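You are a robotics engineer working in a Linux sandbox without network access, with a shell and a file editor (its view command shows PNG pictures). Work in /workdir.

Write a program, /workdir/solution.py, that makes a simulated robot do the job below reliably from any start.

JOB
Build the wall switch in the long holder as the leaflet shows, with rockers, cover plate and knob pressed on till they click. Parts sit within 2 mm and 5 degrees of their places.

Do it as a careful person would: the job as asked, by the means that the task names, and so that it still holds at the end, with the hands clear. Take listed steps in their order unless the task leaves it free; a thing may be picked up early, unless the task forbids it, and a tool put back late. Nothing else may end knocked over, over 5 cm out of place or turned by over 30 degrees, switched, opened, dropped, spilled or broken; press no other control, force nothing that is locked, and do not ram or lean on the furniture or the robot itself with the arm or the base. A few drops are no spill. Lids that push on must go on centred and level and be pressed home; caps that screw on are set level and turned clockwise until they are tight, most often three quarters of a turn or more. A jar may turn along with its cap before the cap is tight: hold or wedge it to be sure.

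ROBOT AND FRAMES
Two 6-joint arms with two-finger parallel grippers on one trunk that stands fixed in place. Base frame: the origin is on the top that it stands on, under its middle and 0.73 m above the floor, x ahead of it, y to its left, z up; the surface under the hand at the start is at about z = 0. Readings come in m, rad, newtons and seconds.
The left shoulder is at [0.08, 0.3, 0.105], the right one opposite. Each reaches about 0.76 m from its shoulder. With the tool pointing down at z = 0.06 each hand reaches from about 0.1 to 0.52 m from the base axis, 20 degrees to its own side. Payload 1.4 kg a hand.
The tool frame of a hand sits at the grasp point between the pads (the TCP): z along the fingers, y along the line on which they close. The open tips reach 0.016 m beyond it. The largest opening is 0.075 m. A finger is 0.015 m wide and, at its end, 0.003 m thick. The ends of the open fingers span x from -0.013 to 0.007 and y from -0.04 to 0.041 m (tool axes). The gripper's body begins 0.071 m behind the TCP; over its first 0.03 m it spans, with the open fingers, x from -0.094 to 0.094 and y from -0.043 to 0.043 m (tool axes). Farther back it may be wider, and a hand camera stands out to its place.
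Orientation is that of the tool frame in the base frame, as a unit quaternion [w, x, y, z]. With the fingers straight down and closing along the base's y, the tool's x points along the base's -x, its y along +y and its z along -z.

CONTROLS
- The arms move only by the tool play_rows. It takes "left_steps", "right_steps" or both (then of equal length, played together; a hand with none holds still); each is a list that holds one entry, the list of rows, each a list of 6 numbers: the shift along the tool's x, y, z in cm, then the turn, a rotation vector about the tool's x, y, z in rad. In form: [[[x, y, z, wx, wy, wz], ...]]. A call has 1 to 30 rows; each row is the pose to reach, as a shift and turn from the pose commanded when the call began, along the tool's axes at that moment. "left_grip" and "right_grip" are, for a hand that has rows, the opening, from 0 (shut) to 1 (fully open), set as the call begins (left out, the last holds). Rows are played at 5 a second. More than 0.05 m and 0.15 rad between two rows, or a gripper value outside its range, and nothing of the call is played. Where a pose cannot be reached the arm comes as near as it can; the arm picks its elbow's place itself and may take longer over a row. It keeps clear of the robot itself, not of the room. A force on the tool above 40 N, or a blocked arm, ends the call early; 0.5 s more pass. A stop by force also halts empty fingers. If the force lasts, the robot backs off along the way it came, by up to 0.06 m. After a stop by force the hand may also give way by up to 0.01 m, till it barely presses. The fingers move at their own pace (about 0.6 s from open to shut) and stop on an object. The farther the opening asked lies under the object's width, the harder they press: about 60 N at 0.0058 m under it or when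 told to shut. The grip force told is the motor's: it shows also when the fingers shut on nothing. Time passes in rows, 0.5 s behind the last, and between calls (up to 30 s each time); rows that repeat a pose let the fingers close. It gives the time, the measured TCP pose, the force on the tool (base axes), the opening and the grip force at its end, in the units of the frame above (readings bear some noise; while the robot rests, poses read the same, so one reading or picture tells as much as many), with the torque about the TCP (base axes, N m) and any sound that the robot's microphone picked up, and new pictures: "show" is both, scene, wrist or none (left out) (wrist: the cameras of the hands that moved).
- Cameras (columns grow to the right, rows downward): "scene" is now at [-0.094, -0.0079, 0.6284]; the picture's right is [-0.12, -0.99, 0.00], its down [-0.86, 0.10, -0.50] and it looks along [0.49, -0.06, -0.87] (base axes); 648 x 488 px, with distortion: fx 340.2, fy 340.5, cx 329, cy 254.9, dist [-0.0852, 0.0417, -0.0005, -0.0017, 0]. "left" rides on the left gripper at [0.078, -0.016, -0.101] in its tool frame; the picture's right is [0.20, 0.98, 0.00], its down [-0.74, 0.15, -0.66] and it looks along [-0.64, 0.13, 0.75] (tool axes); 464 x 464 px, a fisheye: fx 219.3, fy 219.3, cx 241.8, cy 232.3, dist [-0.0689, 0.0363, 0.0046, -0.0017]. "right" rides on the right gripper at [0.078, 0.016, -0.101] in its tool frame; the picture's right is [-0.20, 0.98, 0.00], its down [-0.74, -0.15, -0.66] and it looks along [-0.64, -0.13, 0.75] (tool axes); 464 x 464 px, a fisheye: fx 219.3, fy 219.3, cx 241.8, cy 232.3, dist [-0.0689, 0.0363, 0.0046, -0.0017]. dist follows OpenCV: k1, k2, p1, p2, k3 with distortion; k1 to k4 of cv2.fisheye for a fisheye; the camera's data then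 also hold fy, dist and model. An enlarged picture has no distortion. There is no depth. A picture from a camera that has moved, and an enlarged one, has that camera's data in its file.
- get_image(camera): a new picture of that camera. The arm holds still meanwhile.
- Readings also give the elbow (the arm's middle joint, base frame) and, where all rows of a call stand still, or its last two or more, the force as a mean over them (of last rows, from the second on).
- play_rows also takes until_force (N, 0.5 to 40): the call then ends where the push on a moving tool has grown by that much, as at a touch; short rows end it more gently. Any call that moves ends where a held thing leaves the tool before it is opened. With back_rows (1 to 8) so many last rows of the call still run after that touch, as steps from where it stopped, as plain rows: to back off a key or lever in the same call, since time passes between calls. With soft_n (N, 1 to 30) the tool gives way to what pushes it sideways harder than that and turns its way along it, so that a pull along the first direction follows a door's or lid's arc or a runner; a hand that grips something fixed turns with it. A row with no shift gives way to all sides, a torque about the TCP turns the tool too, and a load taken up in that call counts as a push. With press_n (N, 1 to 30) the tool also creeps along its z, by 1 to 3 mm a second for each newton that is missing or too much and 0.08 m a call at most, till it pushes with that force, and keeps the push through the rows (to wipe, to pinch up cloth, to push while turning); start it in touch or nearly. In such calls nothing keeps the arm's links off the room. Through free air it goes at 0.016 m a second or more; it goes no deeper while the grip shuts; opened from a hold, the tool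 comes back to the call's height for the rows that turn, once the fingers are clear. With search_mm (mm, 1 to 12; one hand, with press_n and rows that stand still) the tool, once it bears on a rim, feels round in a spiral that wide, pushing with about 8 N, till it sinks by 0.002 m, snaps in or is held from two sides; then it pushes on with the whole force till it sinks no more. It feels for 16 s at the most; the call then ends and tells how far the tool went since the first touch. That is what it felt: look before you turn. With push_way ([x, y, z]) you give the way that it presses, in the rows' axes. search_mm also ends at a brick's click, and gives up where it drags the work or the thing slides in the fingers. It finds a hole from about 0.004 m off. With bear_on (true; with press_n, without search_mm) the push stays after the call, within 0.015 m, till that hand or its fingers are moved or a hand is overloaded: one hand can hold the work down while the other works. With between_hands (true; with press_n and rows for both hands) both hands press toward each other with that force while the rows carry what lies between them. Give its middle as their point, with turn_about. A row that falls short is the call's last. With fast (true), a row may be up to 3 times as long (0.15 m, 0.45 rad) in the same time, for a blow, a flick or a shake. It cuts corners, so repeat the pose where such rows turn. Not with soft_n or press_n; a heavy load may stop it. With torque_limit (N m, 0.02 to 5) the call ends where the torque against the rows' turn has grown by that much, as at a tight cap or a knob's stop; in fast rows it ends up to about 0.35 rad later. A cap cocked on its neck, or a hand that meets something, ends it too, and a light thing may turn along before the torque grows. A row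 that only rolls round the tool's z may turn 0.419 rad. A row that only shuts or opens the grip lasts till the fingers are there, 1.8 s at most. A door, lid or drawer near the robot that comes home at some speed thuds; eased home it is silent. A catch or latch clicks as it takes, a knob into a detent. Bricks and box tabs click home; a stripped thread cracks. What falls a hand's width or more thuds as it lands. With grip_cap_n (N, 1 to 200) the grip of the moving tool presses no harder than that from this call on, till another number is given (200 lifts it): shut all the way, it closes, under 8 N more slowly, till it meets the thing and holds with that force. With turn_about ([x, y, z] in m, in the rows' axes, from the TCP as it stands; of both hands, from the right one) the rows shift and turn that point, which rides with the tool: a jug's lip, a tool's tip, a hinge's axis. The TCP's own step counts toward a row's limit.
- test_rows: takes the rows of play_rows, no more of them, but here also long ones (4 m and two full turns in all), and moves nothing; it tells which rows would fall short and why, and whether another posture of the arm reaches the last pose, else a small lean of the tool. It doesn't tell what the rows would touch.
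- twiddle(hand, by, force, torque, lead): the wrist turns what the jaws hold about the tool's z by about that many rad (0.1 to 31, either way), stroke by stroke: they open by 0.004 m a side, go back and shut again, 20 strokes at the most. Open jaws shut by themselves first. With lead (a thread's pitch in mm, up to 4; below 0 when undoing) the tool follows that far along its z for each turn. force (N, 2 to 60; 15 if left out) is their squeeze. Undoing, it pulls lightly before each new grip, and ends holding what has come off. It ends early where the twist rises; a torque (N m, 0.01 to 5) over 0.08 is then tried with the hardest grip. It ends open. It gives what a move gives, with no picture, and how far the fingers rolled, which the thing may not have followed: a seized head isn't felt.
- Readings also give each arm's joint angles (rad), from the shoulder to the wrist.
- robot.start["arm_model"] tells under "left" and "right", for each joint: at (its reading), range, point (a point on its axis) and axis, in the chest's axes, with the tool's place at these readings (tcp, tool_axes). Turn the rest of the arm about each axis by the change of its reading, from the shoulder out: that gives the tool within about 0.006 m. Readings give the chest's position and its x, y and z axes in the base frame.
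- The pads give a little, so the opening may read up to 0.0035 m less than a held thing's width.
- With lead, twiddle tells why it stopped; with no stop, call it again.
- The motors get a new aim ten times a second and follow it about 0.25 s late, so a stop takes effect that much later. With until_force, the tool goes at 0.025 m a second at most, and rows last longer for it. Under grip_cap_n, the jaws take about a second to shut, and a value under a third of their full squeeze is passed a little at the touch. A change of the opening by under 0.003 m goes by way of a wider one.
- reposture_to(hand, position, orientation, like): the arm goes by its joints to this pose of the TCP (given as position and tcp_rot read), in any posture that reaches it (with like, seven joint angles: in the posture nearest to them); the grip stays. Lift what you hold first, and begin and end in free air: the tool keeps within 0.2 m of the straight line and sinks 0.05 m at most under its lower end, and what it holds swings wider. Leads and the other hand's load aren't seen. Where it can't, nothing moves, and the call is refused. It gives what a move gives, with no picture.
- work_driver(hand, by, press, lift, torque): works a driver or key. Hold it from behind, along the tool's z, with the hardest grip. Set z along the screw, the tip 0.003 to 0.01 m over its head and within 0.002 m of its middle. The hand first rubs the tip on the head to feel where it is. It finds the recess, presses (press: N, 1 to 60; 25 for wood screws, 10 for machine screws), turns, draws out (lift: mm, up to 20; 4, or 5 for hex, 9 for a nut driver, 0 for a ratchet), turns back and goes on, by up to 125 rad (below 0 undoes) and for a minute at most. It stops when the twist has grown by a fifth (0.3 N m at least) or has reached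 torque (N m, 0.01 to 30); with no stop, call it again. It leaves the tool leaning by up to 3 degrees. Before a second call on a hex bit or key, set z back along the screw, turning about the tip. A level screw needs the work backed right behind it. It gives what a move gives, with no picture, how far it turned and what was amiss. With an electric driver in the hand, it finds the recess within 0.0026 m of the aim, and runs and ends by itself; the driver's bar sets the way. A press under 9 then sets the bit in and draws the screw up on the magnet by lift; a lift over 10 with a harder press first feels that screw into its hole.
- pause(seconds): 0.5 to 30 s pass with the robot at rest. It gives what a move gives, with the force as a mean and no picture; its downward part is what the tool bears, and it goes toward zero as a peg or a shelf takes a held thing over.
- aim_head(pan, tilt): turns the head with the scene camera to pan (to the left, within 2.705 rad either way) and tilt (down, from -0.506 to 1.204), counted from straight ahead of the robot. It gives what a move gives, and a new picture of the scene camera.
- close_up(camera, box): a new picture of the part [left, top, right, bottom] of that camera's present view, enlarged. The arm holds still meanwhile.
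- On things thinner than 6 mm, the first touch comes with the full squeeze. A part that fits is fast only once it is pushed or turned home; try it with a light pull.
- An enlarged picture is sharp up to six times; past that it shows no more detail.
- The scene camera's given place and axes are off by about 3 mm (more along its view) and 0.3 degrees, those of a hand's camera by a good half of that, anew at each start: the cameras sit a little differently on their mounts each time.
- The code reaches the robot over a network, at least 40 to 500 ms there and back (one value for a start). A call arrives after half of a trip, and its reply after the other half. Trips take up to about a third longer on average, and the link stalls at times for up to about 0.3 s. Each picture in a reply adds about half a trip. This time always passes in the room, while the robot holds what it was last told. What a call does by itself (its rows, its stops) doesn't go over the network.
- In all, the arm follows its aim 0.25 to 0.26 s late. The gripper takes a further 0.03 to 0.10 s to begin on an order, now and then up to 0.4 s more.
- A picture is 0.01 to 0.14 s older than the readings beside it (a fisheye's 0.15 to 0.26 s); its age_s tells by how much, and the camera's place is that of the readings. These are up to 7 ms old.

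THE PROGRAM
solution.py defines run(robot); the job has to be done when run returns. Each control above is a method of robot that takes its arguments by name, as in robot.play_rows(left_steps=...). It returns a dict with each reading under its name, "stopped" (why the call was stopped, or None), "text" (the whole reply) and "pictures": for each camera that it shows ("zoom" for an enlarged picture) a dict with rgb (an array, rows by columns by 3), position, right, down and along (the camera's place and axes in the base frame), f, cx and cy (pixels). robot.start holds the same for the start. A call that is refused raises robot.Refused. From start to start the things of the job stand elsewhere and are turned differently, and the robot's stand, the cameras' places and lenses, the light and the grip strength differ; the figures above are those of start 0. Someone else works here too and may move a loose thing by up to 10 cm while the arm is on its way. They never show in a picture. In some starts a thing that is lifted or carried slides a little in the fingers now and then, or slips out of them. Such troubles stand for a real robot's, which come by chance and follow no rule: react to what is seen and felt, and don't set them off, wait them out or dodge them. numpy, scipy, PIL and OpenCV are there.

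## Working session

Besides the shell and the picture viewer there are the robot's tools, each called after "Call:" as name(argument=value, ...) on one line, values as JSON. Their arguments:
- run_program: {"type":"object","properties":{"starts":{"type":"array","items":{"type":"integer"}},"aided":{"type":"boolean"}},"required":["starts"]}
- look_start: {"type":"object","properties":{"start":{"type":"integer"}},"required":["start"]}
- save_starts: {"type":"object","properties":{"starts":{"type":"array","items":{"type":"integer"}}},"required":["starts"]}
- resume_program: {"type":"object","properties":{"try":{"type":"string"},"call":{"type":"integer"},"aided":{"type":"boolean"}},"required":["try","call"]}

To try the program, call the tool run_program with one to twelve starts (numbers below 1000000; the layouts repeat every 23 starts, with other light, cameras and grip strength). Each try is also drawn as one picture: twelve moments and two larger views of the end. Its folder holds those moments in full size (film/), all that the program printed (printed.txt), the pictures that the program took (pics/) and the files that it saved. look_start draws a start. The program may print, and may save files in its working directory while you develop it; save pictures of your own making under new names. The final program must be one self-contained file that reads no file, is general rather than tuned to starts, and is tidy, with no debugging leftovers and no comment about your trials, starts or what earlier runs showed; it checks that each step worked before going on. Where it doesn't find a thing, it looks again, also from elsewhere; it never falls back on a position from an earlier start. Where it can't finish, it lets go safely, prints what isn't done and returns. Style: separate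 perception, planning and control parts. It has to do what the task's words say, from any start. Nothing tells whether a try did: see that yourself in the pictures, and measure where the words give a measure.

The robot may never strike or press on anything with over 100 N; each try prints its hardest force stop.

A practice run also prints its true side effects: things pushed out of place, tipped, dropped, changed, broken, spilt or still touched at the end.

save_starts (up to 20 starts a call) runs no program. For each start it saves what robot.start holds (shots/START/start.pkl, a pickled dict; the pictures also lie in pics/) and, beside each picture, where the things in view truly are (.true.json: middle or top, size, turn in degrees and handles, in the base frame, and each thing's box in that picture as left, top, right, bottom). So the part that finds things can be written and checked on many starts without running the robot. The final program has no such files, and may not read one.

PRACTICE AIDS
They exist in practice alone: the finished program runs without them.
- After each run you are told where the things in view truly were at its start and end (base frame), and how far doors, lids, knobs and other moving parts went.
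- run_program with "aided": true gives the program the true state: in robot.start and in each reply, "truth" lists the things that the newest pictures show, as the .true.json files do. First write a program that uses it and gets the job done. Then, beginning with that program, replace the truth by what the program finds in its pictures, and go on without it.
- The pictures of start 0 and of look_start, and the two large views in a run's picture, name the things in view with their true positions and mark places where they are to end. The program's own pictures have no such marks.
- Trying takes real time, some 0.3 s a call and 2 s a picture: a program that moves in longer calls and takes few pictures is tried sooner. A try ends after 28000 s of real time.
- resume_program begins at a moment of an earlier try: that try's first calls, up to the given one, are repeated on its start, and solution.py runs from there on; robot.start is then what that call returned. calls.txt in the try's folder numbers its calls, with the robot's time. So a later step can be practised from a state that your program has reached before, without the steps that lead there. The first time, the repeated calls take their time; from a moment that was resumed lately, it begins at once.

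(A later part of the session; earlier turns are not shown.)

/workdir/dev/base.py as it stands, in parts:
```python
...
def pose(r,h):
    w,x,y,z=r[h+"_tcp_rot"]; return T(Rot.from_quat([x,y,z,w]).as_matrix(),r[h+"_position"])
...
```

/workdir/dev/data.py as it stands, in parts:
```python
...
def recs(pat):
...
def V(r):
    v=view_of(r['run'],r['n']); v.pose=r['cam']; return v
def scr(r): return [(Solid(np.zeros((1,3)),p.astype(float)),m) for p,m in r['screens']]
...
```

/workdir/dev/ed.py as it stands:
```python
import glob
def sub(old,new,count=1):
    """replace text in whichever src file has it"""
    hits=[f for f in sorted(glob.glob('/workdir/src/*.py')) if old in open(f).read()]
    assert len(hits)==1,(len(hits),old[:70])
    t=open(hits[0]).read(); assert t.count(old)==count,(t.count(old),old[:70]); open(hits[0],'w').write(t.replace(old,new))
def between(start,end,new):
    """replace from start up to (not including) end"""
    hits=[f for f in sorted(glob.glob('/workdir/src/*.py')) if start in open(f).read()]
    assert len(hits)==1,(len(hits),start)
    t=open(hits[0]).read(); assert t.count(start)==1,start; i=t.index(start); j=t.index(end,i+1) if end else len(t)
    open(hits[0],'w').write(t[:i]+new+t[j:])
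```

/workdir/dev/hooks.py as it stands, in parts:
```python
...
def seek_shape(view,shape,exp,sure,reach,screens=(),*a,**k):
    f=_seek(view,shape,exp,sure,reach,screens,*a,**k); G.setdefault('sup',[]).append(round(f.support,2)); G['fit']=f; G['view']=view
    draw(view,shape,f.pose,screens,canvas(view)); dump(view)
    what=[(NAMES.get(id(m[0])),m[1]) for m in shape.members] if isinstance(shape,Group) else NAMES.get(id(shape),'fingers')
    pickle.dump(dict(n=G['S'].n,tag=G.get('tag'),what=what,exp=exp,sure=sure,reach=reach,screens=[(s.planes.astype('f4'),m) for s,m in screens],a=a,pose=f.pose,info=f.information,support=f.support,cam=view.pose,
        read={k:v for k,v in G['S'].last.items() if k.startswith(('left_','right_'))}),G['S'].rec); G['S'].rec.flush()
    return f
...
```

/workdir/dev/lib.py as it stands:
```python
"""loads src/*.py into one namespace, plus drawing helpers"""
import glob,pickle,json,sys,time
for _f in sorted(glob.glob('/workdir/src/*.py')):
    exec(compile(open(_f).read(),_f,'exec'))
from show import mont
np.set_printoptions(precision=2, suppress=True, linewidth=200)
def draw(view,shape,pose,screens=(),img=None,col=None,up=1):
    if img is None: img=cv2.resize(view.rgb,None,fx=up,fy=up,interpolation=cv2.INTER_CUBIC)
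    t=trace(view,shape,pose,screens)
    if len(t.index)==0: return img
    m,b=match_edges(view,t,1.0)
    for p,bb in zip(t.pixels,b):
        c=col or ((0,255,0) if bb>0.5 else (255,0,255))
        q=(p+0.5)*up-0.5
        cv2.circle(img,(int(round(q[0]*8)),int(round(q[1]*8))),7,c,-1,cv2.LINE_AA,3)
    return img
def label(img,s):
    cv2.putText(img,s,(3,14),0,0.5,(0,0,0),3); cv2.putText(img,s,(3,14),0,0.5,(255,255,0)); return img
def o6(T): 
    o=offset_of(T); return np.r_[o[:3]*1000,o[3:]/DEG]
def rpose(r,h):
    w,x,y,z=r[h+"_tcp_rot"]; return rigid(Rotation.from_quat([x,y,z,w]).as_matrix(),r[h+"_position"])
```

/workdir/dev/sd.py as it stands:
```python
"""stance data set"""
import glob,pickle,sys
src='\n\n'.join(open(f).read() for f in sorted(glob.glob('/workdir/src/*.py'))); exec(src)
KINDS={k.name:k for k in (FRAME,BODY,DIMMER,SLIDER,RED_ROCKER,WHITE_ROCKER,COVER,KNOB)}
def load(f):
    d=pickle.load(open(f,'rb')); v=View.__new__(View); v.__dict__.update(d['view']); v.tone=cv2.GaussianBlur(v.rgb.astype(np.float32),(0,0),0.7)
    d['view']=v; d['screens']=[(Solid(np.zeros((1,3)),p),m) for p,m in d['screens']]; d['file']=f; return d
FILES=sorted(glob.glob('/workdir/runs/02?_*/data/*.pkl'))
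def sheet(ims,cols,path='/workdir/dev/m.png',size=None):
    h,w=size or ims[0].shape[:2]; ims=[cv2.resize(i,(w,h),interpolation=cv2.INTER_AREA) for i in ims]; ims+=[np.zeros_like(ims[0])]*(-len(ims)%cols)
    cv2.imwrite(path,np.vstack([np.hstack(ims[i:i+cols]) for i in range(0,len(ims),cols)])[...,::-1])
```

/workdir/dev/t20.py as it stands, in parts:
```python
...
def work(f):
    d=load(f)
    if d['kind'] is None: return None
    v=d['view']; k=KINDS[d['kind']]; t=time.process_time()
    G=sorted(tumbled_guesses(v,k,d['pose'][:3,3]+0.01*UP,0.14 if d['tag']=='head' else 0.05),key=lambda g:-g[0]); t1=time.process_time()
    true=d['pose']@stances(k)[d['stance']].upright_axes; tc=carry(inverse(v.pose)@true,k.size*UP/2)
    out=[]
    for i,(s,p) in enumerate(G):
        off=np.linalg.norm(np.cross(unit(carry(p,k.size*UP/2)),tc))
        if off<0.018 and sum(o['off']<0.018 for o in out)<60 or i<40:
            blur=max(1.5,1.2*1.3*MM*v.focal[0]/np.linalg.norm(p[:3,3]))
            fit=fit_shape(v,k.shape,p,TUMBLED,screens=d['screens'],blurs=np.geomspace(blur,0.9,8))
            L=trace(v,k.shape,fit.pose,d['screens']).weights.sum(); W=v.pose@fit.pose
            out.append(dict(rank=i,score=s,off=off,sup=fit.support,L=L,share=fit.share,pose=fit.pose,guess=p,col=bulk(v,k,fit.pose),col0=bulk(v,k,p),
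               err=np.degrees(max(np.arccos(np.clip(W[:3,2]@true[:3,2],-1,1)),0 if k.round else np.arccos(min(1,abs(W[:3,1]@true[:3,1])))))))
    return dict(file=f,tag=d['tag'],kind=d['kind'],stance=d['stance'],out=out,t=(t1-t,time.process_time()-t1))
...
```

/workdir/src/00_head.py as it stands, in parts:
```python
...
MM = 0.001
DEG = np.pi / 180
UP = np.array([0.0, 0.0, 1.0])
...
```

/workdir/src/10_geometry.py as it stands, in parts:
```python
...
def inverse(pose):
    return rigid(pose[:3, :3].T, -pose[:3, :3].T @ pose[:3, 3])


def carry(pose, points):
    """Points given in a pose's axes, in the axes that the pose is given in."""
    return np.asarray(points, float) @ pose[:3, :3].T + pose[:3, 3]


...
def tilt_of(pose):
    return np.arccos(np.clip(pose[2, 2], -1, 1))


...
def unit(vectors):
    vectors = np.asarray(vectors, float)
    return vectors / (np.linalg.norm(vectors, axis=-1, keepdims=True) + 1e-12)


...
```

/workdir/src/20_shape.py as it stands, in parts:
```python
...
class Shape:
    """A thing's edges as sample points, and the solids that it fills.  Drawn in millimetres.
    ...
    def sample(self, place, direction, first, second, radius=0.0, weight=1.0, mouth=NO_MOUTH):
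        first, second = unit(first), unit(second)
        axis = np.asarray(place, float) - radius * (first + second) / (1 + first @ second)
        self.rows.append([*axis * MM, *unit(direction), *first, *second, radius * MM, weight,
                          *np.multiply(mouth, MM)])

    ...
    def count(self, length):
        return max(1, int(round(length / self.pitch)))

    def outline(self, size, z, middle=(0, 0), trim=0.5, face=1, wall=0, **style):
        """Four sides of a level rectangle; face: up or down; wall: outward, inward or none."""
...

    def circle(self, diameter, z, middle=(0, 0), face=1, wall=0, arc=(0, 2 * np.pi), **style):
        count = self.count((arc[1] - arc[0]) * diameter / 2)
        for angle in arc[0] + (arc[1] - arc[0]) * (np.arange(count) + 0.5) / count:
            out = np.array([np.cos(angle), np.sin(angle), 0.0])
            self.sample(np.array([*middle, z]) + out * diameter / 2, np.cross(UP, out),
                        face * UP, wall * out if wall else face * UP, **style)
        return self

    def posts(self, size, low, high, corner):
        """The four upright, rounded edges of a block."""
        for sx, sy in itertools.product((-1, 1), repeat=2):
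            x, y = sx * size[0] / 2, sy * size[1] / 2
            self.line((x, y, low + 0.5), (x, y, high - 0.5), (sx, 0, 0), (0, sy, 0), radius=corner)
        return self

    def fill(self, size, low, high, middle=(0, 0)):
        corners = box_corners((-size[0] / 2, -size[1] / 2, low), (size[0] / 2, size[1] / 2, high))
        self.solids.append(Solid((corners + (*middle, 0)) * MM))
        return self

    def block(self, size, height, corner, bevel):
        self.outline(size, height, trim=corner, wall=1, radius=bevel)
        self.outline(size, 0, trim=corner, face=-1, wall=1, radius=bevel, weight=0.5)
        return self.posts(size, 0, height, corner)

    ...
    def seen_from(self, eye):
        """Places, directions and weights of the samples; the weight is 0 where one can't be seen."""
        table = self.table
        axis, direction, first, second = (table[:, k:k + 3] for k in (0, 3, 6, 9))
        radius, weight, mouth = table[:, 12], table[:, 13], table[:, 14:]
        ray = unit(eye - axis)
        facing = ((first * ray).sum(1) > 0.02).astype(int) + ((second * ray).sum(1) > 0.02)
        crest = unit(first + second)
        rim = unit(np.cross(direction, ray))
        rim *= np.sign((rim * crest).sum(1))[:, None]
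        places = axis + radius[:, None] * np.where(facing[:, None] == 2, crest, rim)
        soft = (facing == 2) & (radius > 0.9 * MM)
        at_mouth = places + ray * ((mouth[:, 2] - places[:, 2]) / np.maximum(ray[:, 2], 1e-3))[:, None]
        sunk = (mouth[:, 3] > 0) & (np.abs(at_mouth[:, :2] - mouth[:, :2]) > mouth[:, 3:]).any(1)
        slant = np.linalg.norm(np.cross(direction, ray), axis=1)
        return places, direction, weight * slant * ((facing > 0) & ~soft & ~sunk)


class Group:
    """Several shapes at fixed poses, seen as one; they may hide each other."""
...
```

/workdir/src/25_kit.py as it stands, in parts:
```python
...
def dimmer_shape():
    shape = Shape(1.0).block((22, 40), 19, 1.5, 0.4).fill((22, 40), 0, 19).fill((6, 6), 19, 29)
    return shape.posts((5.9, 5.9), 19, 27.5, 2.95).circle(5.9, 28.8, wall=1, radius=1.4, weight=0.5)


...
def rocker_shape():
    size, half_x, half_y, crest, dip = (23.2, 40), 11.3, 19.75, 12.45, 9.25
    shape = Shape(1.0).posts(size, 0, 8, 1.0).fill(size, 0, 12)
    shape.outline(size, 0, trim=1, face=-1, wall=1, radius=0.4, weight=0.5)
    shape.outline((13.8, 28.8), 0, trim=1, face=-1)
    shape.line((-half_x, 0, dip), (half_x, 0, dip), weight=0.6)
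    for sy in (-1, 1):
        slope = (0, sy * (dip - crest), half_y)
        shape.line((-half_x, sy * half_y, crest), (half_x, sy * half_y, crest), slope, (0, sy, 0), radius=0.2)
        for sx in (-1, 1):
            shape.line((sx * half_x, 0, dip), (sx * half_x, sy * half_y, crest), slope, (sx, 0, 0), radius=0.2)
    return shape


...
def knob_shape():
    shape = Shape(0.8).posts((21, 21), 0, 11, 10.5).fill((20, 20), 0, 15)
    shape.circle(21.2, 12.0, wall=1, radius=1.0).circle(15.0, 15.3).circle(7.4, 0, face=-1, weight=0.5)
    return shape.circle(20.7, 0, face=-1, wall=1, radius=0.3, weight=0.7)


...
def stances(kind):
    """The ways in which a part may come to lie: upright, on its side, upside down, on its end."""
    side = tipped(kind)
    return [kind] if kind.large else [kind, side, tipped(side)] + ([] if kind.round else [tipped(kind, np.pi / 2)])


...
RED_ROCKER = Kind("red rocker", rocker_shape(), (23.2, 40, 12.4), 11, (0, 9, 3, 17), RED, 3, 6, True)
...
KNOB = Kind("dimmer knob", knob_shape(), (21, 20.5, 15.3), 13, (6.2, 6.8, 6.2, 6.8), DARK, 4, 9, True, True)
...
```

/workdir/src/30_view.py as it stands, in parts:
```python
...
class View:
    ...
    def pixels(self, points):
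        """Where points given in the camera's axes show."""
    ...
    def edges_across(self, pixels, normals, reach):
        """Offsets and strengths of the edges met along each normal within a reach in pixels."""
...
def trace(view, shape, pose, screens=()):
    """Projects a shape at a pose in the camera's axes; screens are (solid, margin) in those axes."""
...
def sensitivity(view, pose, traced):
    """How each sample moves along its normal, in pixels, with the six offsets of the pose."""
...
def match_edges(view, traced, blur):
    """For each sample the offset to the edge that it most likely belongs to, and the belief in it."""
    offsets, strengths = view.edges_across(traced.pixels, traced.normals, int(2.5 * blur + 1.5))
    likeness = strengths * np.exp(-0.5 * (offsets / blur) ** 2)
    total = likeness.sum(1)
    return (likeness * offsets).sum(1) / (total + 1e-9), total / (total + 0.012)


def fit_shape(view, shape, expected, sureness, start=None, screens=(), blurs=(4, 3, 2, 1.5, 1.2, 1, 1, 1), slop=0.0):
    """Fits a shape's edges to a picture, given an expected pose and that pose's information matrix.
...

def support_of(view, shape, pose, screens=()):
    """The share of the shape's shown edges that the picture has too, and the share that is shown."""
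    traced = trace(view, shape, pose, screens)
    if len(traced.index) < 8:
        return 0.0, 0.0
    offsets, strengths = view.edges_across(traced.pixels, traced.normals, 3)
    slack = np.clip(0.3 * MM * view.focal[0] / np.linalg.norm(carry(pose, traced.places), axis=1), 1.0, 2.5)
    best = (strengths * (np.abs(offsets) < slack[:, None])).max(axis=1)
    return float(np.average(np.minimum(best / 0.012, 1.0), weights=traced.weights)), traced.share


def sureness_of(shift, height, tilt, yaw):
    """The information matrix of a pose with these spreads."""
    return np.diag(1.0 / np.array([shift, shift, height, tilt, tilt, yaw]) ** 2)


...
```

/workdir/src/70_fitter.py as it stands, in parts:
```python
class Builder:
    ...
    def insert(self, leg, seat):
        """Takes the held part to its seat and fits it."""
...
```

```bash
cd /workdir; cat >> dev/sd.py <<'EOF'
def draw(view,shape,pose,screens,img):
    t=trace(view,shape,pose,screens)
    if len(t.index):
        for p,b in zip(t.pixels,match_edges(view,t,1.0)[1]): cv2.circle(img,(int(round(p[0]*8)),int(round(p[1]*8))),6,(0,255,0) if b>0.5 else (255,0,255),-1,cv2.LINE_AA,3)
    return img
def crop(view,kind,pose,text,screens=()):
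    im=draw(view,kind.shape,pose,screens,view.rgb.copy()); m=carry(pose,kind.size*UP/2); c=view.pixels(m); n=int(2.6*max(kind.radius,.018)*view.focal[0]/m[2])
    im=cv2.resize(cv2.getRectSubPix(im,(n,n),tuple(map(float,c))),(190,190),interpolation=cv2.INTER_AREA)
    return cv2.putText(im,text,(2,12),0,.4,(255,255,0))
EOF
cat > dev/t22.py <<'EOF'
exec(open('/workdir/dev/sd.py').read())
RR=[r for r in pickle.load(open('/workdir/dev/t20.pkl','rb')) if not('start52' in r['file'] and r['kind']=='white rocker')]
ims=[]
for r in RR:
    o=[x for x in r['out'] if x['off']<0.018]
    if r['tag']!='near' or not o: continue
    ev=lambda x:x['L']*(x['sup']-.6); b=max(o,key=ev); g=max([x for x in o if x['err']<15],key=ev,default=None)
    if b['err']>15 and g:
        d=load(r['file']); ims.append([crop(d['view'],KINDS[r['kind']],x['pose'],f"e{x['err']:.0f} s{x['sup']:.2f} L{x['L']:.0f} z{1000*carry(d['view'].pose@x['pose'],KINDS[r['kind']].corners)[:,2].min():.0f}") for x in (b,g)])
print(len(ims)); sheet(sum(ims[::2][:30],[]),10)
EOF
python dev/t22.py
```

```text
49
```

View /workdir/dev/m.png

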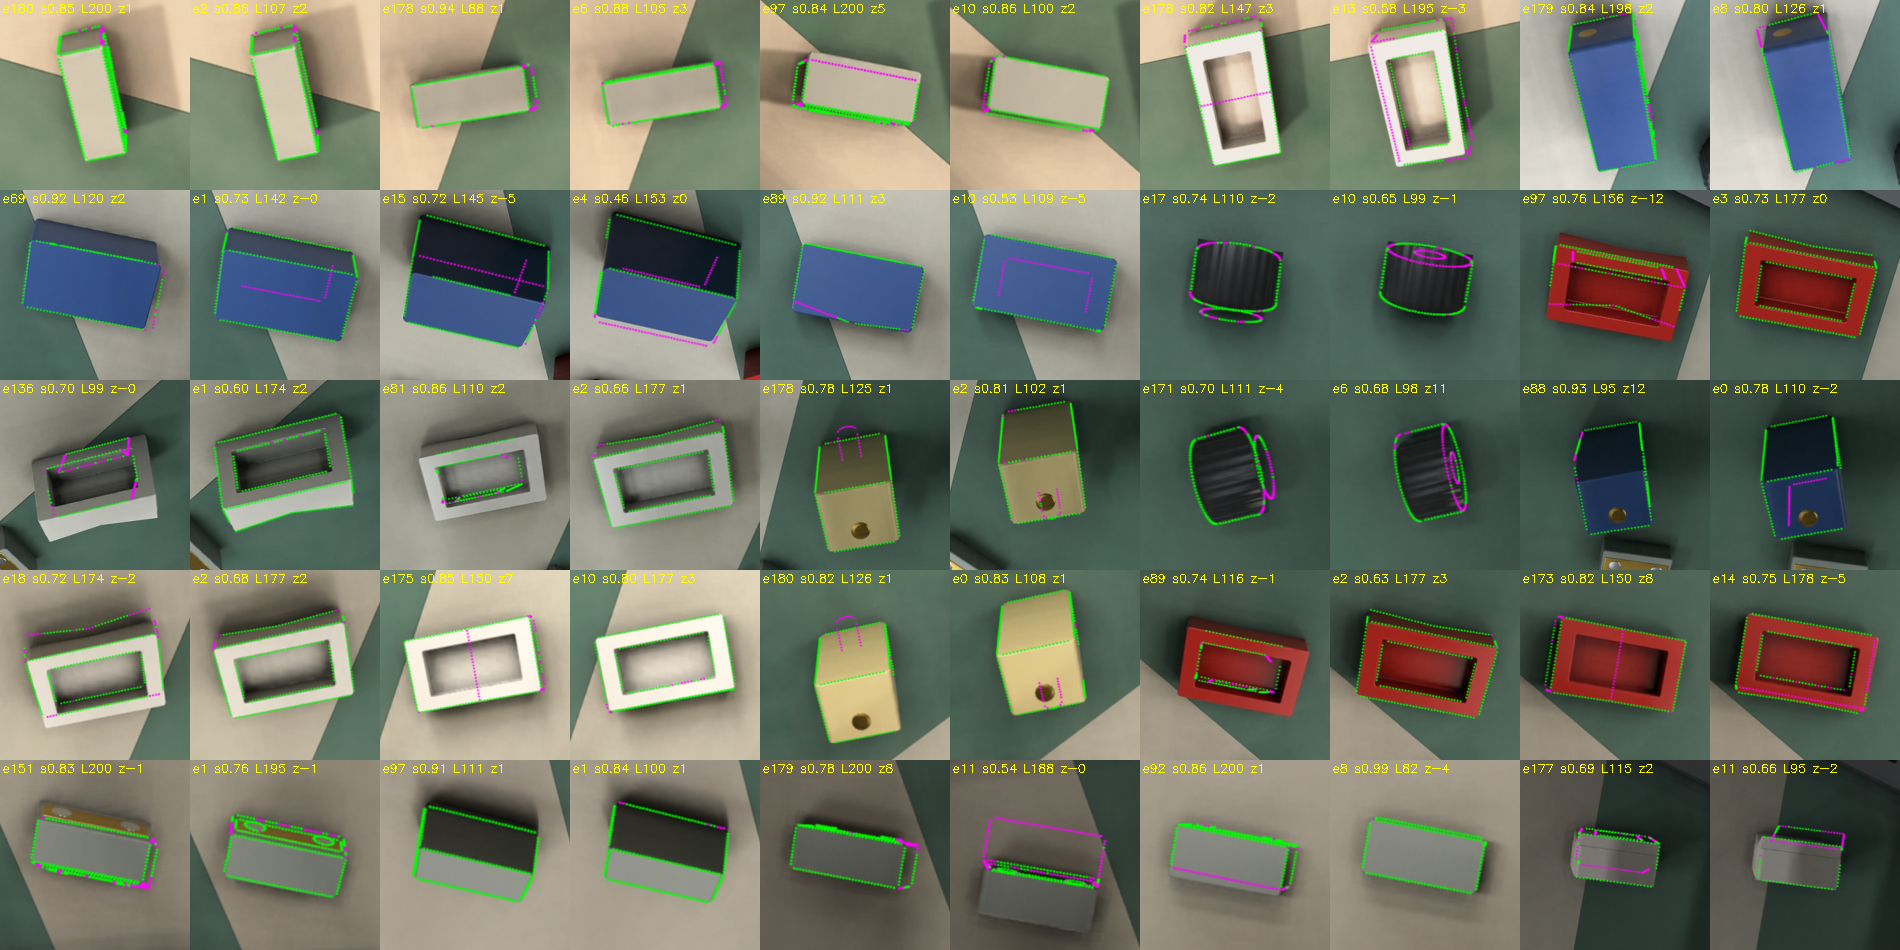

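```bash
cd /workdir; export OMP_NUM_THREADS=1 OPENBLAS_NUM_THREADS=1; cat > dev/e.py <<'EOF'
import sys; sys.path.insert(0,'/workdir/dev')
from ed import *
sub('''        sunk = (mouth[:, 3] > 0) & (np.abs(at_mouth[:, :2] - mouth[:, :2]) > mouth[:, 3:]).any(1)
''','''        sunk = (mouth[:, 3] > 0) & ((np.abs(at_mouth[:, :2] - mouth[:, :2]) > mouth[:, 3:]).any(1) | (ray[:, 2] < 0))
''')
sub('''    shape = Shape(1.0).block((22, 40), 19, 1.5, 0.4).fill((22, 40), 0, 19).fill((6, 6), 19, 29)
    return shape.posts((5.9, 5.9), 19, 27.5, 2.95).circle(5.9, 28.8, wall=1, radius=1.4, weight=0.5)
''','''    housing = Shape(1.0).block((22, 40), 19, 1.5, 0.4).fill((22, 40), 0, 19)
    shaft = Shape(1.0).posts((5.9, 5.9), 19, 27.5, 2.95).circle(5.9, 28.8, wall=1, radius=1.4, weight=0.5)
    return Group([(housing, np.eye(4), 1.0), (shaft.fill((6, 6), 19, 29), np.eye(4), 1.0)])
''')
EOF
python dev/e.py; grep -n "mouth" src/20_shape.py | head -20; cat > dev/t23.py <<'EOF'
exec(open('/workdir/dev/sd.py').read())
D=[d for d in map(load,FILES) if d['tag']=='near']
def resid(ds,kind,groups):
    acc={g:[] for g in groups}; ims=[]
    for d in ds:
        v=d['view']; way=stances(kind)[d['stance']]
        f=seek_shape(v,way.shape,inverse(v.pose)@d['pose'],sureness_of(.01,.004,.03,.05),.015,d['screens'],[(0,0,0,0,0,a*DEG) for a in (-5,0,5)])
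        P=f.pose@way.upright_axes; t=trace(v,kind.shape,P,d['screens']); m,b=match_edges(v,t,2.0); S=sensitivity(v,P,t)[:,:3]
        for g,(sel,dirn) in groups.items():
            p=t.places*1000; k=sel(p)&(b>.5); rate=(S*dirn(p)).sum(1)/1000; k&=np.abs(rate)>1.5
            if k.sum()>4: acc[g].append(np.median(m[k]/rate[k]))
        ims.append(crop(v,kind,P,f'{f.support:.2f}'))
    for g,a in acc.items(): print(g,len(a),np.percentile(a,[20,50,80]).round(2) if a else '')
    return ims
X=lambda p:np.sign(p)*(1,0,0); Y=lambda p:np.sign(p)*(0,1,0); A=np.abs; Rr=lambda p:unit(p*(1,1,0)); Z=lambda p:p*0+(0,0,1); rad=lambda p:np.hypot(p[:,0],p[:,1])
a=resid([d for d in D if 'rocker' in d['kind'] and d['stance']==2],RED_ROCKER,dict(px=(lambda p:(A(A(p[:,0])-7)<.5)&(p[:,2]<1)&(A(p[:,1])<14),X),py=(lambda p:(A(A(p[:,1])-14.5)<.5)&(A(p[:,0])<6.5),Y),ox=(lambda p:(A(p[:,0])>11)&(p[:,2]<.6),X),oy=(lambda p:(A(p[:,1])>19.5)&(p[:,2]<.6),Y)))
b=resid([d for d in D if 'knob' in d['kind']],KNOB,dict(hole=(lambda p:rad(p)<5,Rr),bot=(lambda p:(rad(p)>9)&(p[:,2]<.45),Rr),botz=(lambda p:(rad(p)>9)&(p[:,2]<.45),Z),top=(lambda p:p[:,2]>14,Rr),topz=(lambda p:p[:,2]>14,Z),shz=(lambda p:(p[:,2]>10.9)&(p[:,2]<13),Z),side=(lambda p:(p[:,2]>1)&(p[:,2]<10),Rr)))
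raw=[cv2.getRectSubPix(d['view'].rgb,(200,200),(232.,232.)) for d in D if 'knob' in d['kind']]
sheet(a[::6][:6]+b+[np.uint8(255*(r/255.)**.5) for r in raw],6,size=(300,300))
EOF
python dev/t23.py
```

```text
9:    radius that rounds them off, a weight and, inside a pocket, the mouth it is seen through.
20:    def sample(self, place, direction, first, second, radius=0.0, weight=1.0, mouth=NO_MOUTH):
24:                          *np.multiply(mouth, MM)])
72:        mouth = (*middle, top, size[0] / 2, size[1] / 2)
74:        return self.outline(size, floor, middle, trim=1.0, face=0, wall=-1, weight=floor_weight, mouth=mouth)
86:        radius, weight, mouth = table[:, 12], table[:, 13], table[:, 14:]
94:        at_mouth = places + ray * ((mouth[:, 2] - places[:, 2]) / np.maximum(ray[:, 2], 1e-3))[:, None]
95:        sunk = (mouth[:, 3] > 0) & ((np.abs(at_mouth[:, :2] - mouth[:, :2]) > mouth[:, 3:]).any(1) | (ray[:, 2] < 0))
px 32 [0.17 0.26 0.32]
py 32 [0.24 0.27 0.34]
ox 32 [-0.21 -0.17 -0.09]
oy 32 [-0.27 -0.22 -0.14]
hole 2 [-0.49 -0.47 -0.45]
bot 6 [0.01 0.04 0.05]
botz 11 [-0.16 -0.06 -0.  ]
top 4 [-0.07 -0.02  0.04]
topz 4 [-0.16 -0.11 -0.09]
shz 8 [-0.01  0.13  0.22]
side 12 [-0.17 -0.04  0.01]
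```

View /workdir/dev/m.png

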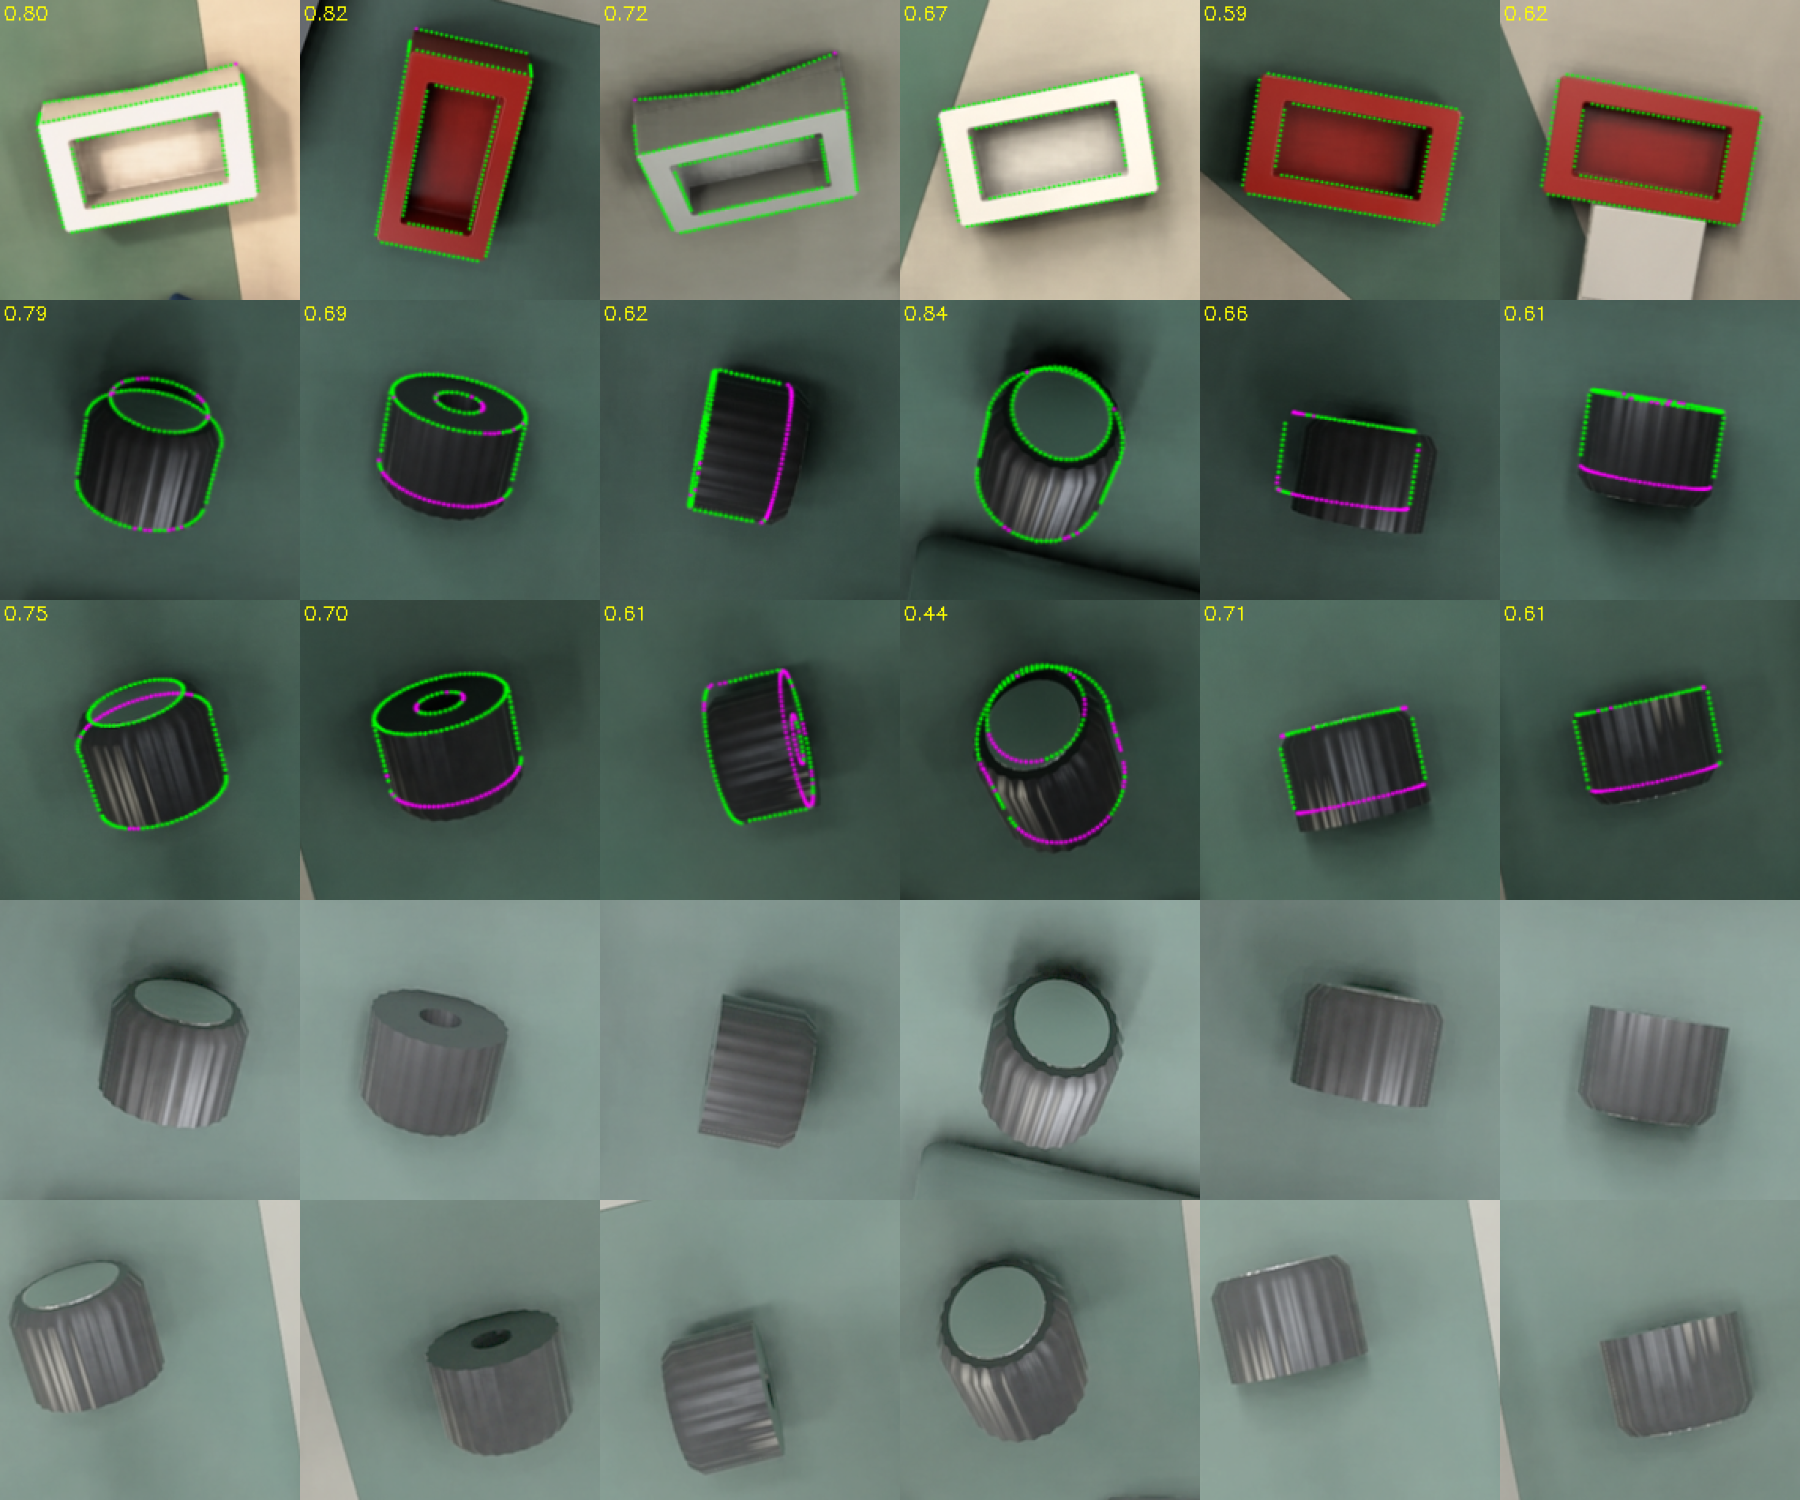

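```bash
cd /workdir; cat dev/data.py; sed -n 1,12p dev/calib2.py
```

```text
import sys; sys.path.insert(0,'/workdir/dev')
exec(open('/workdir/dev/lib.py').read())
KN={k.name:k for k in (HOLDER,FRAME,BODY,DIMMER,SLIDER,RED_ROCKER,WHITE_ROCKER,COVER,KNOB)}
def recs(pat):
    out=[]
    for f in sorted(glob.glob(f'/workdir/runs/{pat}/rec.pkl')):
        with open(f,'rb') as h:
            while 1:
                try: r=pickle.load(h)
                except EOFError: break
                r['run']=f.split('/')[-2]; r['screens']=[(p,m) for p,m in r['screens']]; out.append(r)
    return out
import functools
@functools.cache
def picmap(run): return dict(zip([int(l.split()[0]) for l in open(f'/workdir/runs/{run}/calls.log') if l.split()[2]=='close_up'],sorted(glob.glob(f'/workdir/runs/{run}/pics/*zoom.png'),key=lambda f:int(f.split('/')[-1].split('_')[0]))))
def view_of(run,n):
    b=picmap(run)[n][:-4]; d=json.load(open(b+'.json')); d['rgb']=cv2.imread(b+'.png')[...,::-1]; return View(d)
def V(r):
    v=view_of(r['run'],r['n']); v.pose=r['cam']; return v
def scr(r): return [(Solid(np.zeros((1,3)),p.astype(float)),m) for p,m in r['screens']]
def shape_of(r): return Group((KN[n].shape,p,1.0) for n,p in r['what']) if isinstance(r['what'],list) else KN[r['what']].shape
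def crop(v,shape,pose,screens,size=0.024,out=450,gain=True,over=True):
    c=v.pixels(carry(pose,(0,0,0.006))); h=size*v.focal[0]/np.linalg.norm(pose[:3,3]); up=out/2/h
    im=cv2.warpAffine(v.rgb,np.array([[up,0,out/2-c[0]*up],[0,up,out/2-c[1]*up]]),(out,out),flags=cv2.INTER_CUBIC)
    if gain: im=(255*(im/255.)**0.6).astype(np.uint8)
    t=trace(v,shape,pose,screens)
    if over and len(t.index):
        for p,b in zip(t.pixels,match_edges(v,t,1.0)[1]):
            q=(p-c)*up+out/2; cv2.circle(im,(int(q[0]*8),int(q[1]*8)),8,(0,255,0) if b>.5 else (255,0,255),-1,cv2.LINE_AA,3)
    return im
from calib import *
L=pickle.load(open('/workdir/runs/006_start0/log.pkl','rb')); L7=pickle.load(open('/workdir/runs/007_start0/log.pkl','rb'))
th=json.load(open('/workdir/shots/0/pics/000_scene.true.json'))['things'][:13]+[dict(name='holder',centre=[0.3185,-0.0035,0],yaw=-90.2)]
M['holder'][1].update(L=174.6,W=95,fl=12); M['rocker'][1].update(tw=22.6,tl=39.4,H=12.2,M=9.1,g=0.01); M['contact slider'][1].update(sw=6.3,sz=10.6,c=.8,b=.2)
M['dimmer knob'][1].update(L=20.6,D=20.8,D0=20.6,H=12.5,d=14.8,dz=15.3)
key=lambda n:'rocker' if 'rocker' in n else n
SH={n:f(p) for n,(f,p,_) in M.items()}
W=[]
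for t,e in zip(th,L):
    v=View(e['pic']); n=key(t['name']); P=flat(*t['centre'][:2],0,(t['yaw']+M[n][2])*DEG)
    W.append(v.pose@seek_shape(v,SH[n],inverse(v.pose)@P,sureness_of(.01,1e-5,1e-4,.1),0.01).pose)
fulls=[(i,e) for i,e in enumerate(L) if e['tag'].endswith('full')]+[(100+i,e) for i,e in enumerate(L7) if i==9]
```

```bash
cd /workdir; export OMP_NUM_THREADS=1 OPENBLAS_NUM_THREADS=1; cat > dev/e.py <<'EOF'
import sys; sys.path.insert(0,'/workdir/dev')
from ed import *
between('''    def circle(self''','''    def posts(''','''    def circle(self, diameter, z, middle=(0, 0), slopes=(0, 0), **style):
        """A level circle; the slopes tell by how many degrees its two faces look outward rather than up."""
        for angle in np.linspace(0, 2 * np.pi, self.count(np.pi * diameter), endpoint=False):
            out = np.array([np.cos(angle), np.sin(angle), 0.0])
            self.sample(np.array([*middle, z]) + out * diameter / 2, np.cross(UP, out),
                        *(np.cos(slope * DEG) * UP + np.sin(slope * DEG) * out for slope in slopes), **style)
        return self

''')
sub("circle(5.9, 28.8, wall=1,","circle(5.9, 28.8, slopes=(0, 90),")
sub('''    shape.circle(21.2, 12.0, wall=1, radius=1.0).circle(15.0, 15.3).circle(7.4, 0, face=-1, weight=0.5)
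    return shape.circle(20.7, 0, face=-1, wall=1, radius=0.3, weight=0.7)''','''    shape.circle(21.2, 12.0, slopes=(0, 90), radius=1.0).circle(15.0, 15.3).circle(6.5, 0, slopes=(180, 180), weight=0.5)
    return shape.circle(20.7, 0, slopes=(180, 90), radius=0.3, weight=0.7)''')
sub("shape.outline((13.8, 28.8), 0, trim=1, face=-1)","shape.outline((14.5, 29.65), 0, trim=1, face=-1, weight=0.5)")
EOF
python dev/e.py; grep -n "arc=" src/*.py; cat > dev/t24.py <<'EOF'
exec(open('/workdir/dev/data.py').read()); crop0=crop
exec(open('/workdir/dev/sd.py').read())
N=[r for r in recs('01[68]_*') if r['what']=='dimmer knob']; import collections; print(collections.Counter(r['tag'] for r in N))
rng=np.random.default_rng(0); N=[N[i] for i in rng.permutation(len(N))[:70]]
S=[(r['tag'],V(r),r['pose'],scr(r),r['exp'],r['sure']) for r in N]
for d in map(load,FILES):
    if d['tag']=='near' and 'knob' in d['kind']:
        v=d['view']; way=stances(KNOB)[1]; S.append(('tip',v,inverse(v.pose)@d['pose']@way.upright_axes,d['screens'],None,None))
def mk(side,d1,z1,d2,z2,dt,zt,db):
    s=Shape(0.8).posts((side,side),0,11,side/2).fill((20,20),0,15); a=np.degrees(np.arctan2(z2-z1,(d1-d2)/2))
    s.circle(d1,z1,slopes=(a,90),radius=1.0).circle(d2,z2,slopes=(0,a),radius=1.0).circle(dt,zt).circle(6.5,0,slopes=(180,180),weight=.5)
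    return s.circle(db,0,slopes=(180,90),radius=.3,weight=.7)
p=np.array([21,21,11.8,17.4,15,15,15.3,20.7])
S=[(t,v,seek_shape(v,mk(*p),P,sureness_of(.006,.006,.05,.05),.02,sc).pose if t=='tip' else P,sc,e,su) for t,v,P,sc,e,su in S]
def ev(sh,detail=False):
    F=[fit_shape(v,sh,P if e is None else e,sureness_of(.002,.002,.03,.03) if e is None else su,P,sc,(2,1.5,1,1)) for t,v,P,sc,e,su in S]
    by={t:np.mean([f.support for f,s in zip(F,S) if s[0]==t]).round(3) for t in {s[0] for s in S}}
    if detail:
        print(by); print({t:np.median([1000*(s[1].pose[:3,:3]@(f.pose-s[2])[:3,3])[2:].tolist().__add__((f.pose-s[2])[:3,3].tolist())[i] for f,s in zip(F,S) if s[0]==t]).round(2) for t in by for i in (0,)}, {t:np.median([1000*(f.pose-s[2])[:3,3] for f,s in zip(F,S) if s[0]==t],0).round(2) for t in by})
    return np.mean([f.support for f in F])+.3*by['tip']
print(ev(KNOB.shape,1)); best=ev(mk(*p),1)
for step in (.3,.3,.15,.15):
    for i in (0,1,2,3,4,5,7):
        for sg in (1,-1):
            q=p.copy(); q[i]+=sg*step; e=ev(mk(*q))
            if e>best+.0005: best,p=e,q; break
    print(p,best)
ev(mk(*p),1)
EOF
time python dev/t24.py
```

```text
Counter({'watch': 79, 'locate': 44, 'bring': 21, 'inspect': 18})
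{'locate': np.float64(0.874), 'bring': np.float64(0.859), 'watch': np.float64(0.857), 'tip': np.float64(0.675), 'inspect': np.float64(0.848)}
{'locate': np.float64(-0.0), 'bring': np.float64(0.79), 'watch': np.float64(1.01), 'tip': np.float64(-0.2), 'inspect': np.float64(0.91)} {'locate': array([-0., -0.,  0.]), 'bring': array([-0.01,  0.13, -0.93]), 'watch': array([-0.02,  0.2 , -1.18]), 'tip': array([-0.  , -0.08,  0.19]), 'inspect': array([-0.01,  0.3 , -0.91])}
1.0363074057276722
{'locate': np.float64(0.905), 'bring': np.float64(0.982), 'watch': np.float64(0.971), 'tip': np.float64(0.882), 'inspect': np.float64(0.935)}
{'locate': np.float64(0.44), 'bring': np.float64(0.51), 'watch': np.float64(0.54), 'tip': np.float64(0.02), 'inspect': np.float64(0.69)} {'locate': array([ 0.01,  0.12, -0.48]), 'bring': array([-0.03,  0.06, -0.62]), 'watch': array([-0.06,  0.06, -0.79]), 'tip': array([ 0.  ,  0.01, -0.03]), 'inspect': array([-0.01,  0.25, -0.73])}
[21.  21.  12.1 17.7 15.3 15.  15.3 20.7] 1.2402460338515326
[21.  21.  12.4 17.7 15.3 15.  15.3 20.7] 1.240815991245135
[21.15 21.   12.4  17.7  15.3  15.   15.3  20.7 ] 1.2429496384679275
[21.15 21.   12.4  17.7  15.3  15.   15.3  20.7 ] 1.2429496384679275
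{'locate': np.float64(0.946), 'bring': np.float64(0.991), 'watch': np.float64(0.988), 'tip': np.float64(0.925), 'inspect': np.float64(0.943)}
{'locate': np.float64(-0.18), 'bring': np.float64(-0.2), 'watch': np.float64(-0.12), 'tip': np.float64(-1.16), 'inspect': np.float64(0.04)} {'locate': array([-0.  , -0.04,  0.2 ]), 'bring': array([-0.03, -0.18,  0.1 ]), 'watch': array([-0.08, -0.18, -0.16]), 'tip': array([ 0.01, -0.29,  1.16]), 'inspect': array([ 0.  , -0.04, -0.11])}
real	0m37.755s
user	0m36.295s
sys	0m0.608s
```

```bash
cd /workdir; export OMP_NUM_THREADS=1 OPENBLAS_NUM_THREADS=1; cat > dev/e.py <<'EOF'
import sys; sys.path.insert(0,'/workdir/dev')
from ed import *
between("def knob_shape():","def leaflet_shape",'''def knob_shape():
    shape = Shape(0.8).posts((21.1, 21.1), 0, 11, 10.55).fill((20, 20), 0, 15).circle(15.0, 15.3)
    shape.circle(21.0, 12.3, slopes=(61, 90), radius=1.0).circle(17.7, 15.3, slopes=(0, 61), radius=1.0)
    return shape.circle(20.7, 0, slopes=(180, 90), radius=0.3, weight=0.7).circle(6.5, 0, slopes=(180, 180), weight=0.5)


''')
EOF
python dev/e.py; cat >> src/42_tumbled.py <<'EOF'


def evidence(view, shape, pose, screens=()):
    """By how many millimetres of edge a picture speaks for a shape; a missing edge counts double against it."""
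    traced = trace(view, shape, pose, screens)
    scale = view.focal[0] * MM / np.linalg.norm(pose[:3, 3])
    crowd = np.maximum(1 - cdist(traced.pixels, traced.pixels) / (2 * scale), 0).sum(axis=1)
    return float(2 / crowd @ (3 * edge_hits(view, traced, pose) - 2))
EOF
python - <<'EOF'
import sys; sys.path.insert(0,'/workdir/dev')
from ed import *
between("def support_of(","def sureness_of",'''def edge_hits(view, traced, pose):
    """For each sample, from 0 to 1, how clearly the picture has an edge right there."""
    offsets, strengths = view.edges_across(traced.pixels, traced.normals, 3)
    slack = np.clip(0.3 * MM * view.focal[0] / np.linalg.norm(carry(pose, traced.places), axis=1), 1.0, 2.5)
    return np.minimum((strengths * (np.abs(offsets) < slack[:, None])).max(axis=1) / 0.012, 1.0)


def support_of(view, shape, pose, screens=()):
    """The share of the shape's shown edges that the picture has too, and the share that is shown."""
    traced = trace(view, shape, pose, screens)
    if len(traced.index) < 8:
        return 0.0, 0.0
    return float(np.average(edge_hits(view, traced, pose), weights=traced.weights)), traced.share


''')
t=open('/workdir/dev/t20.py').read()
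t=t.replace("out.append(dict(rank=i,","tr=trace(v,k.shape,fit.pose,d['screens'])\n            if len(tr.index)>8: out.append(dict(tr=(tr.pixels/(v.focal[0]*MM/np.linalg.norm(fit.pose[:3,3])),tr.normals,tr.weights,edge_hits(v,tr,fit.pose)),W=W,rank=i,")
open('/workdir/dev/t20.py','w').write(t)
EOF
time python dev/t20.py 1
cat > dev/t21.py <<'EOF'
exec(open('/workdir/dev/sd.py').read())
import collections
RR=[r for r in pickle.load(open('/workdir/dev/t20.pkl','rb')) if not('start52' in r['file'] and r['kind']=='white rocker')]
def ev(x,th,rad,pw,lev=0):
    p,n,w,h=x['tr']
    if ('c',rad) not in x: x['c',rad]=np.maximum(1-cdist(p,p)/rad,0).sum(1)
    off=np.degrees(np.arccos(np.abs(x['W'][2,:3]).max())) if x['k']!='knob' else min(abs(np.degrees(tilt_of(x['W']))-a) for a in (0,90,180))
    return (max(rad,.9)/x['c',rad]*w**pw)@(h-th)/(1-th)-lev*min(off,15)
for r in RR:
    for x in r['out']: x['k']=r['kind'].split()[-1]
if __name__=='__main__':
  for th,rad,pw,lev in itertools.product((0.5,0.66,0.75),(1,2),(0,.5),(0,1)):
    C=collections.defaultdict(lambda:[0,0,0])
    for r in RR:
        o=[x for x in r['out'] if x['off']<0.018]
        c=C[r['tag'][:1],r['kind'].split()[-1]]; c[2]+=1
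        if o:
            b=max(o,key=lambda x:ev(x,th,rad,pw,lev)); c[0]+=int(b['err']<15); c[1]+=any(x['err']<15 for x in o)
    print(th,rad,pw,lev,sum(v[0] for v in C.values()),[v[0] for k,v in sorted(C.items())])
  print({' '.join(k):v[1:] for k,v in sorted(C.items())})
EOF
python dev/t21.py
```

```text
near [0.60691496 1.09844754]
head [2.78000501 0.87844226]
headnear [0.61529037 0.87994739]
0.5 1 0 0 203 [6, 4, 6, 32, 11, 13, 10, 16, 83, 22]
0.5 1 0 1 202 [6, 4, 6, 32, 11, 13, 10, 16, 83, 21]
0.5 1 0.5 0 199 [4, 3, 6, 32, 10, 12, 10, 17, 84, 21]
0.5 1 0.5 1 203 [5, 3, 6, 32, 11, 13, 10, 17, 85, 21]
0.5 2 0 0 201 [6, 4, 6, 32, 10, 13, 10, 16, 83, 21]
0.5 2 0 1 202 [6, 4, 6, 32, 10, 13, 10, 16, 84, 21]
0.5 2 0.5 0 200 [4, 4, 6, 32, 10, 12, 10, 17, 84, 21]
0.5 2 0.5 1 206 [5, 4, 6, 32, 11, 13, 10, 17, 85, 23]
0.66 1 0 0 192 [5, 3, 4, 32, 10, 12, 10, 15, 82, 19]
0.66 1 0 1 197 [6, 3, 4, 32, 11, 13, 10, 15, 82, 21]
0.66 1 0.5 0 191 [4, 3, 6, 32, 10, 8, 10, 16, 83, 19]
0.66 1 0.5 1 195 [5, 3, 6, 32, 11, 8, 10, 16, 83, 21]
0.66 2 0 0 194 [6, 4, 4, 32, 9, 10, 10, 16, 82, 21]
0.66 2 0 1 196 [6, 4, 4, 32, 10, 11, 10, 16, 82, 21]
0.66 2 0.5 0 192 [4, 3, 6, 32, 9, 7, 10, 17, 83, 21]
0.66 2 0.5 1 195 [5, 3, 6, 32, 10, 7, 10, 17, 83, 22]
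0.75 1 0 0 183 [4, 3, 4, 29, 9, 9, 10, 15, 81, 19]
0.75 1 0 1 186 [4, 3, 4, 30, 10, 9, 10, 15, 81, 20]
0.75 1 0.5 0 185 [4, 3, 5, 31, 9, 8, 10, 15, 82, 18]
0.75 1 0.5 1 190 [4, 3, 5, 32, 9, 8, 10, 15, 83, 21]
0.75 2 0 0 184 [5, 3, 4, 30, 9, 7, 10, 15, 81, 20]
0.75 2 0 1 188 [6, 3, 4, 32, 10, 7, 10, 15, 81, 20]
0.75 2 0.5 0 185 [4, 3, 5, 32, 9, 7, 10, 15, 81, 19]
0.75 2 0.5 1 189 [4, 3, 5, 32, 9, 7, 10, 15, 83, 21]
{'h body': [6, 6], 'h knob': [4, 4], 'h module': [6, 6], 'h rocker': [32, 32], 'h slider': [12, 12], 'n body': [17, 17], 'n knob': [10, 12], 'n module': [17, 17], 'n rocker': [87, 88], 'n slider': [30, 31]}
real	3m54.279s
user	7m34.545s
sys	0m0.702s
```

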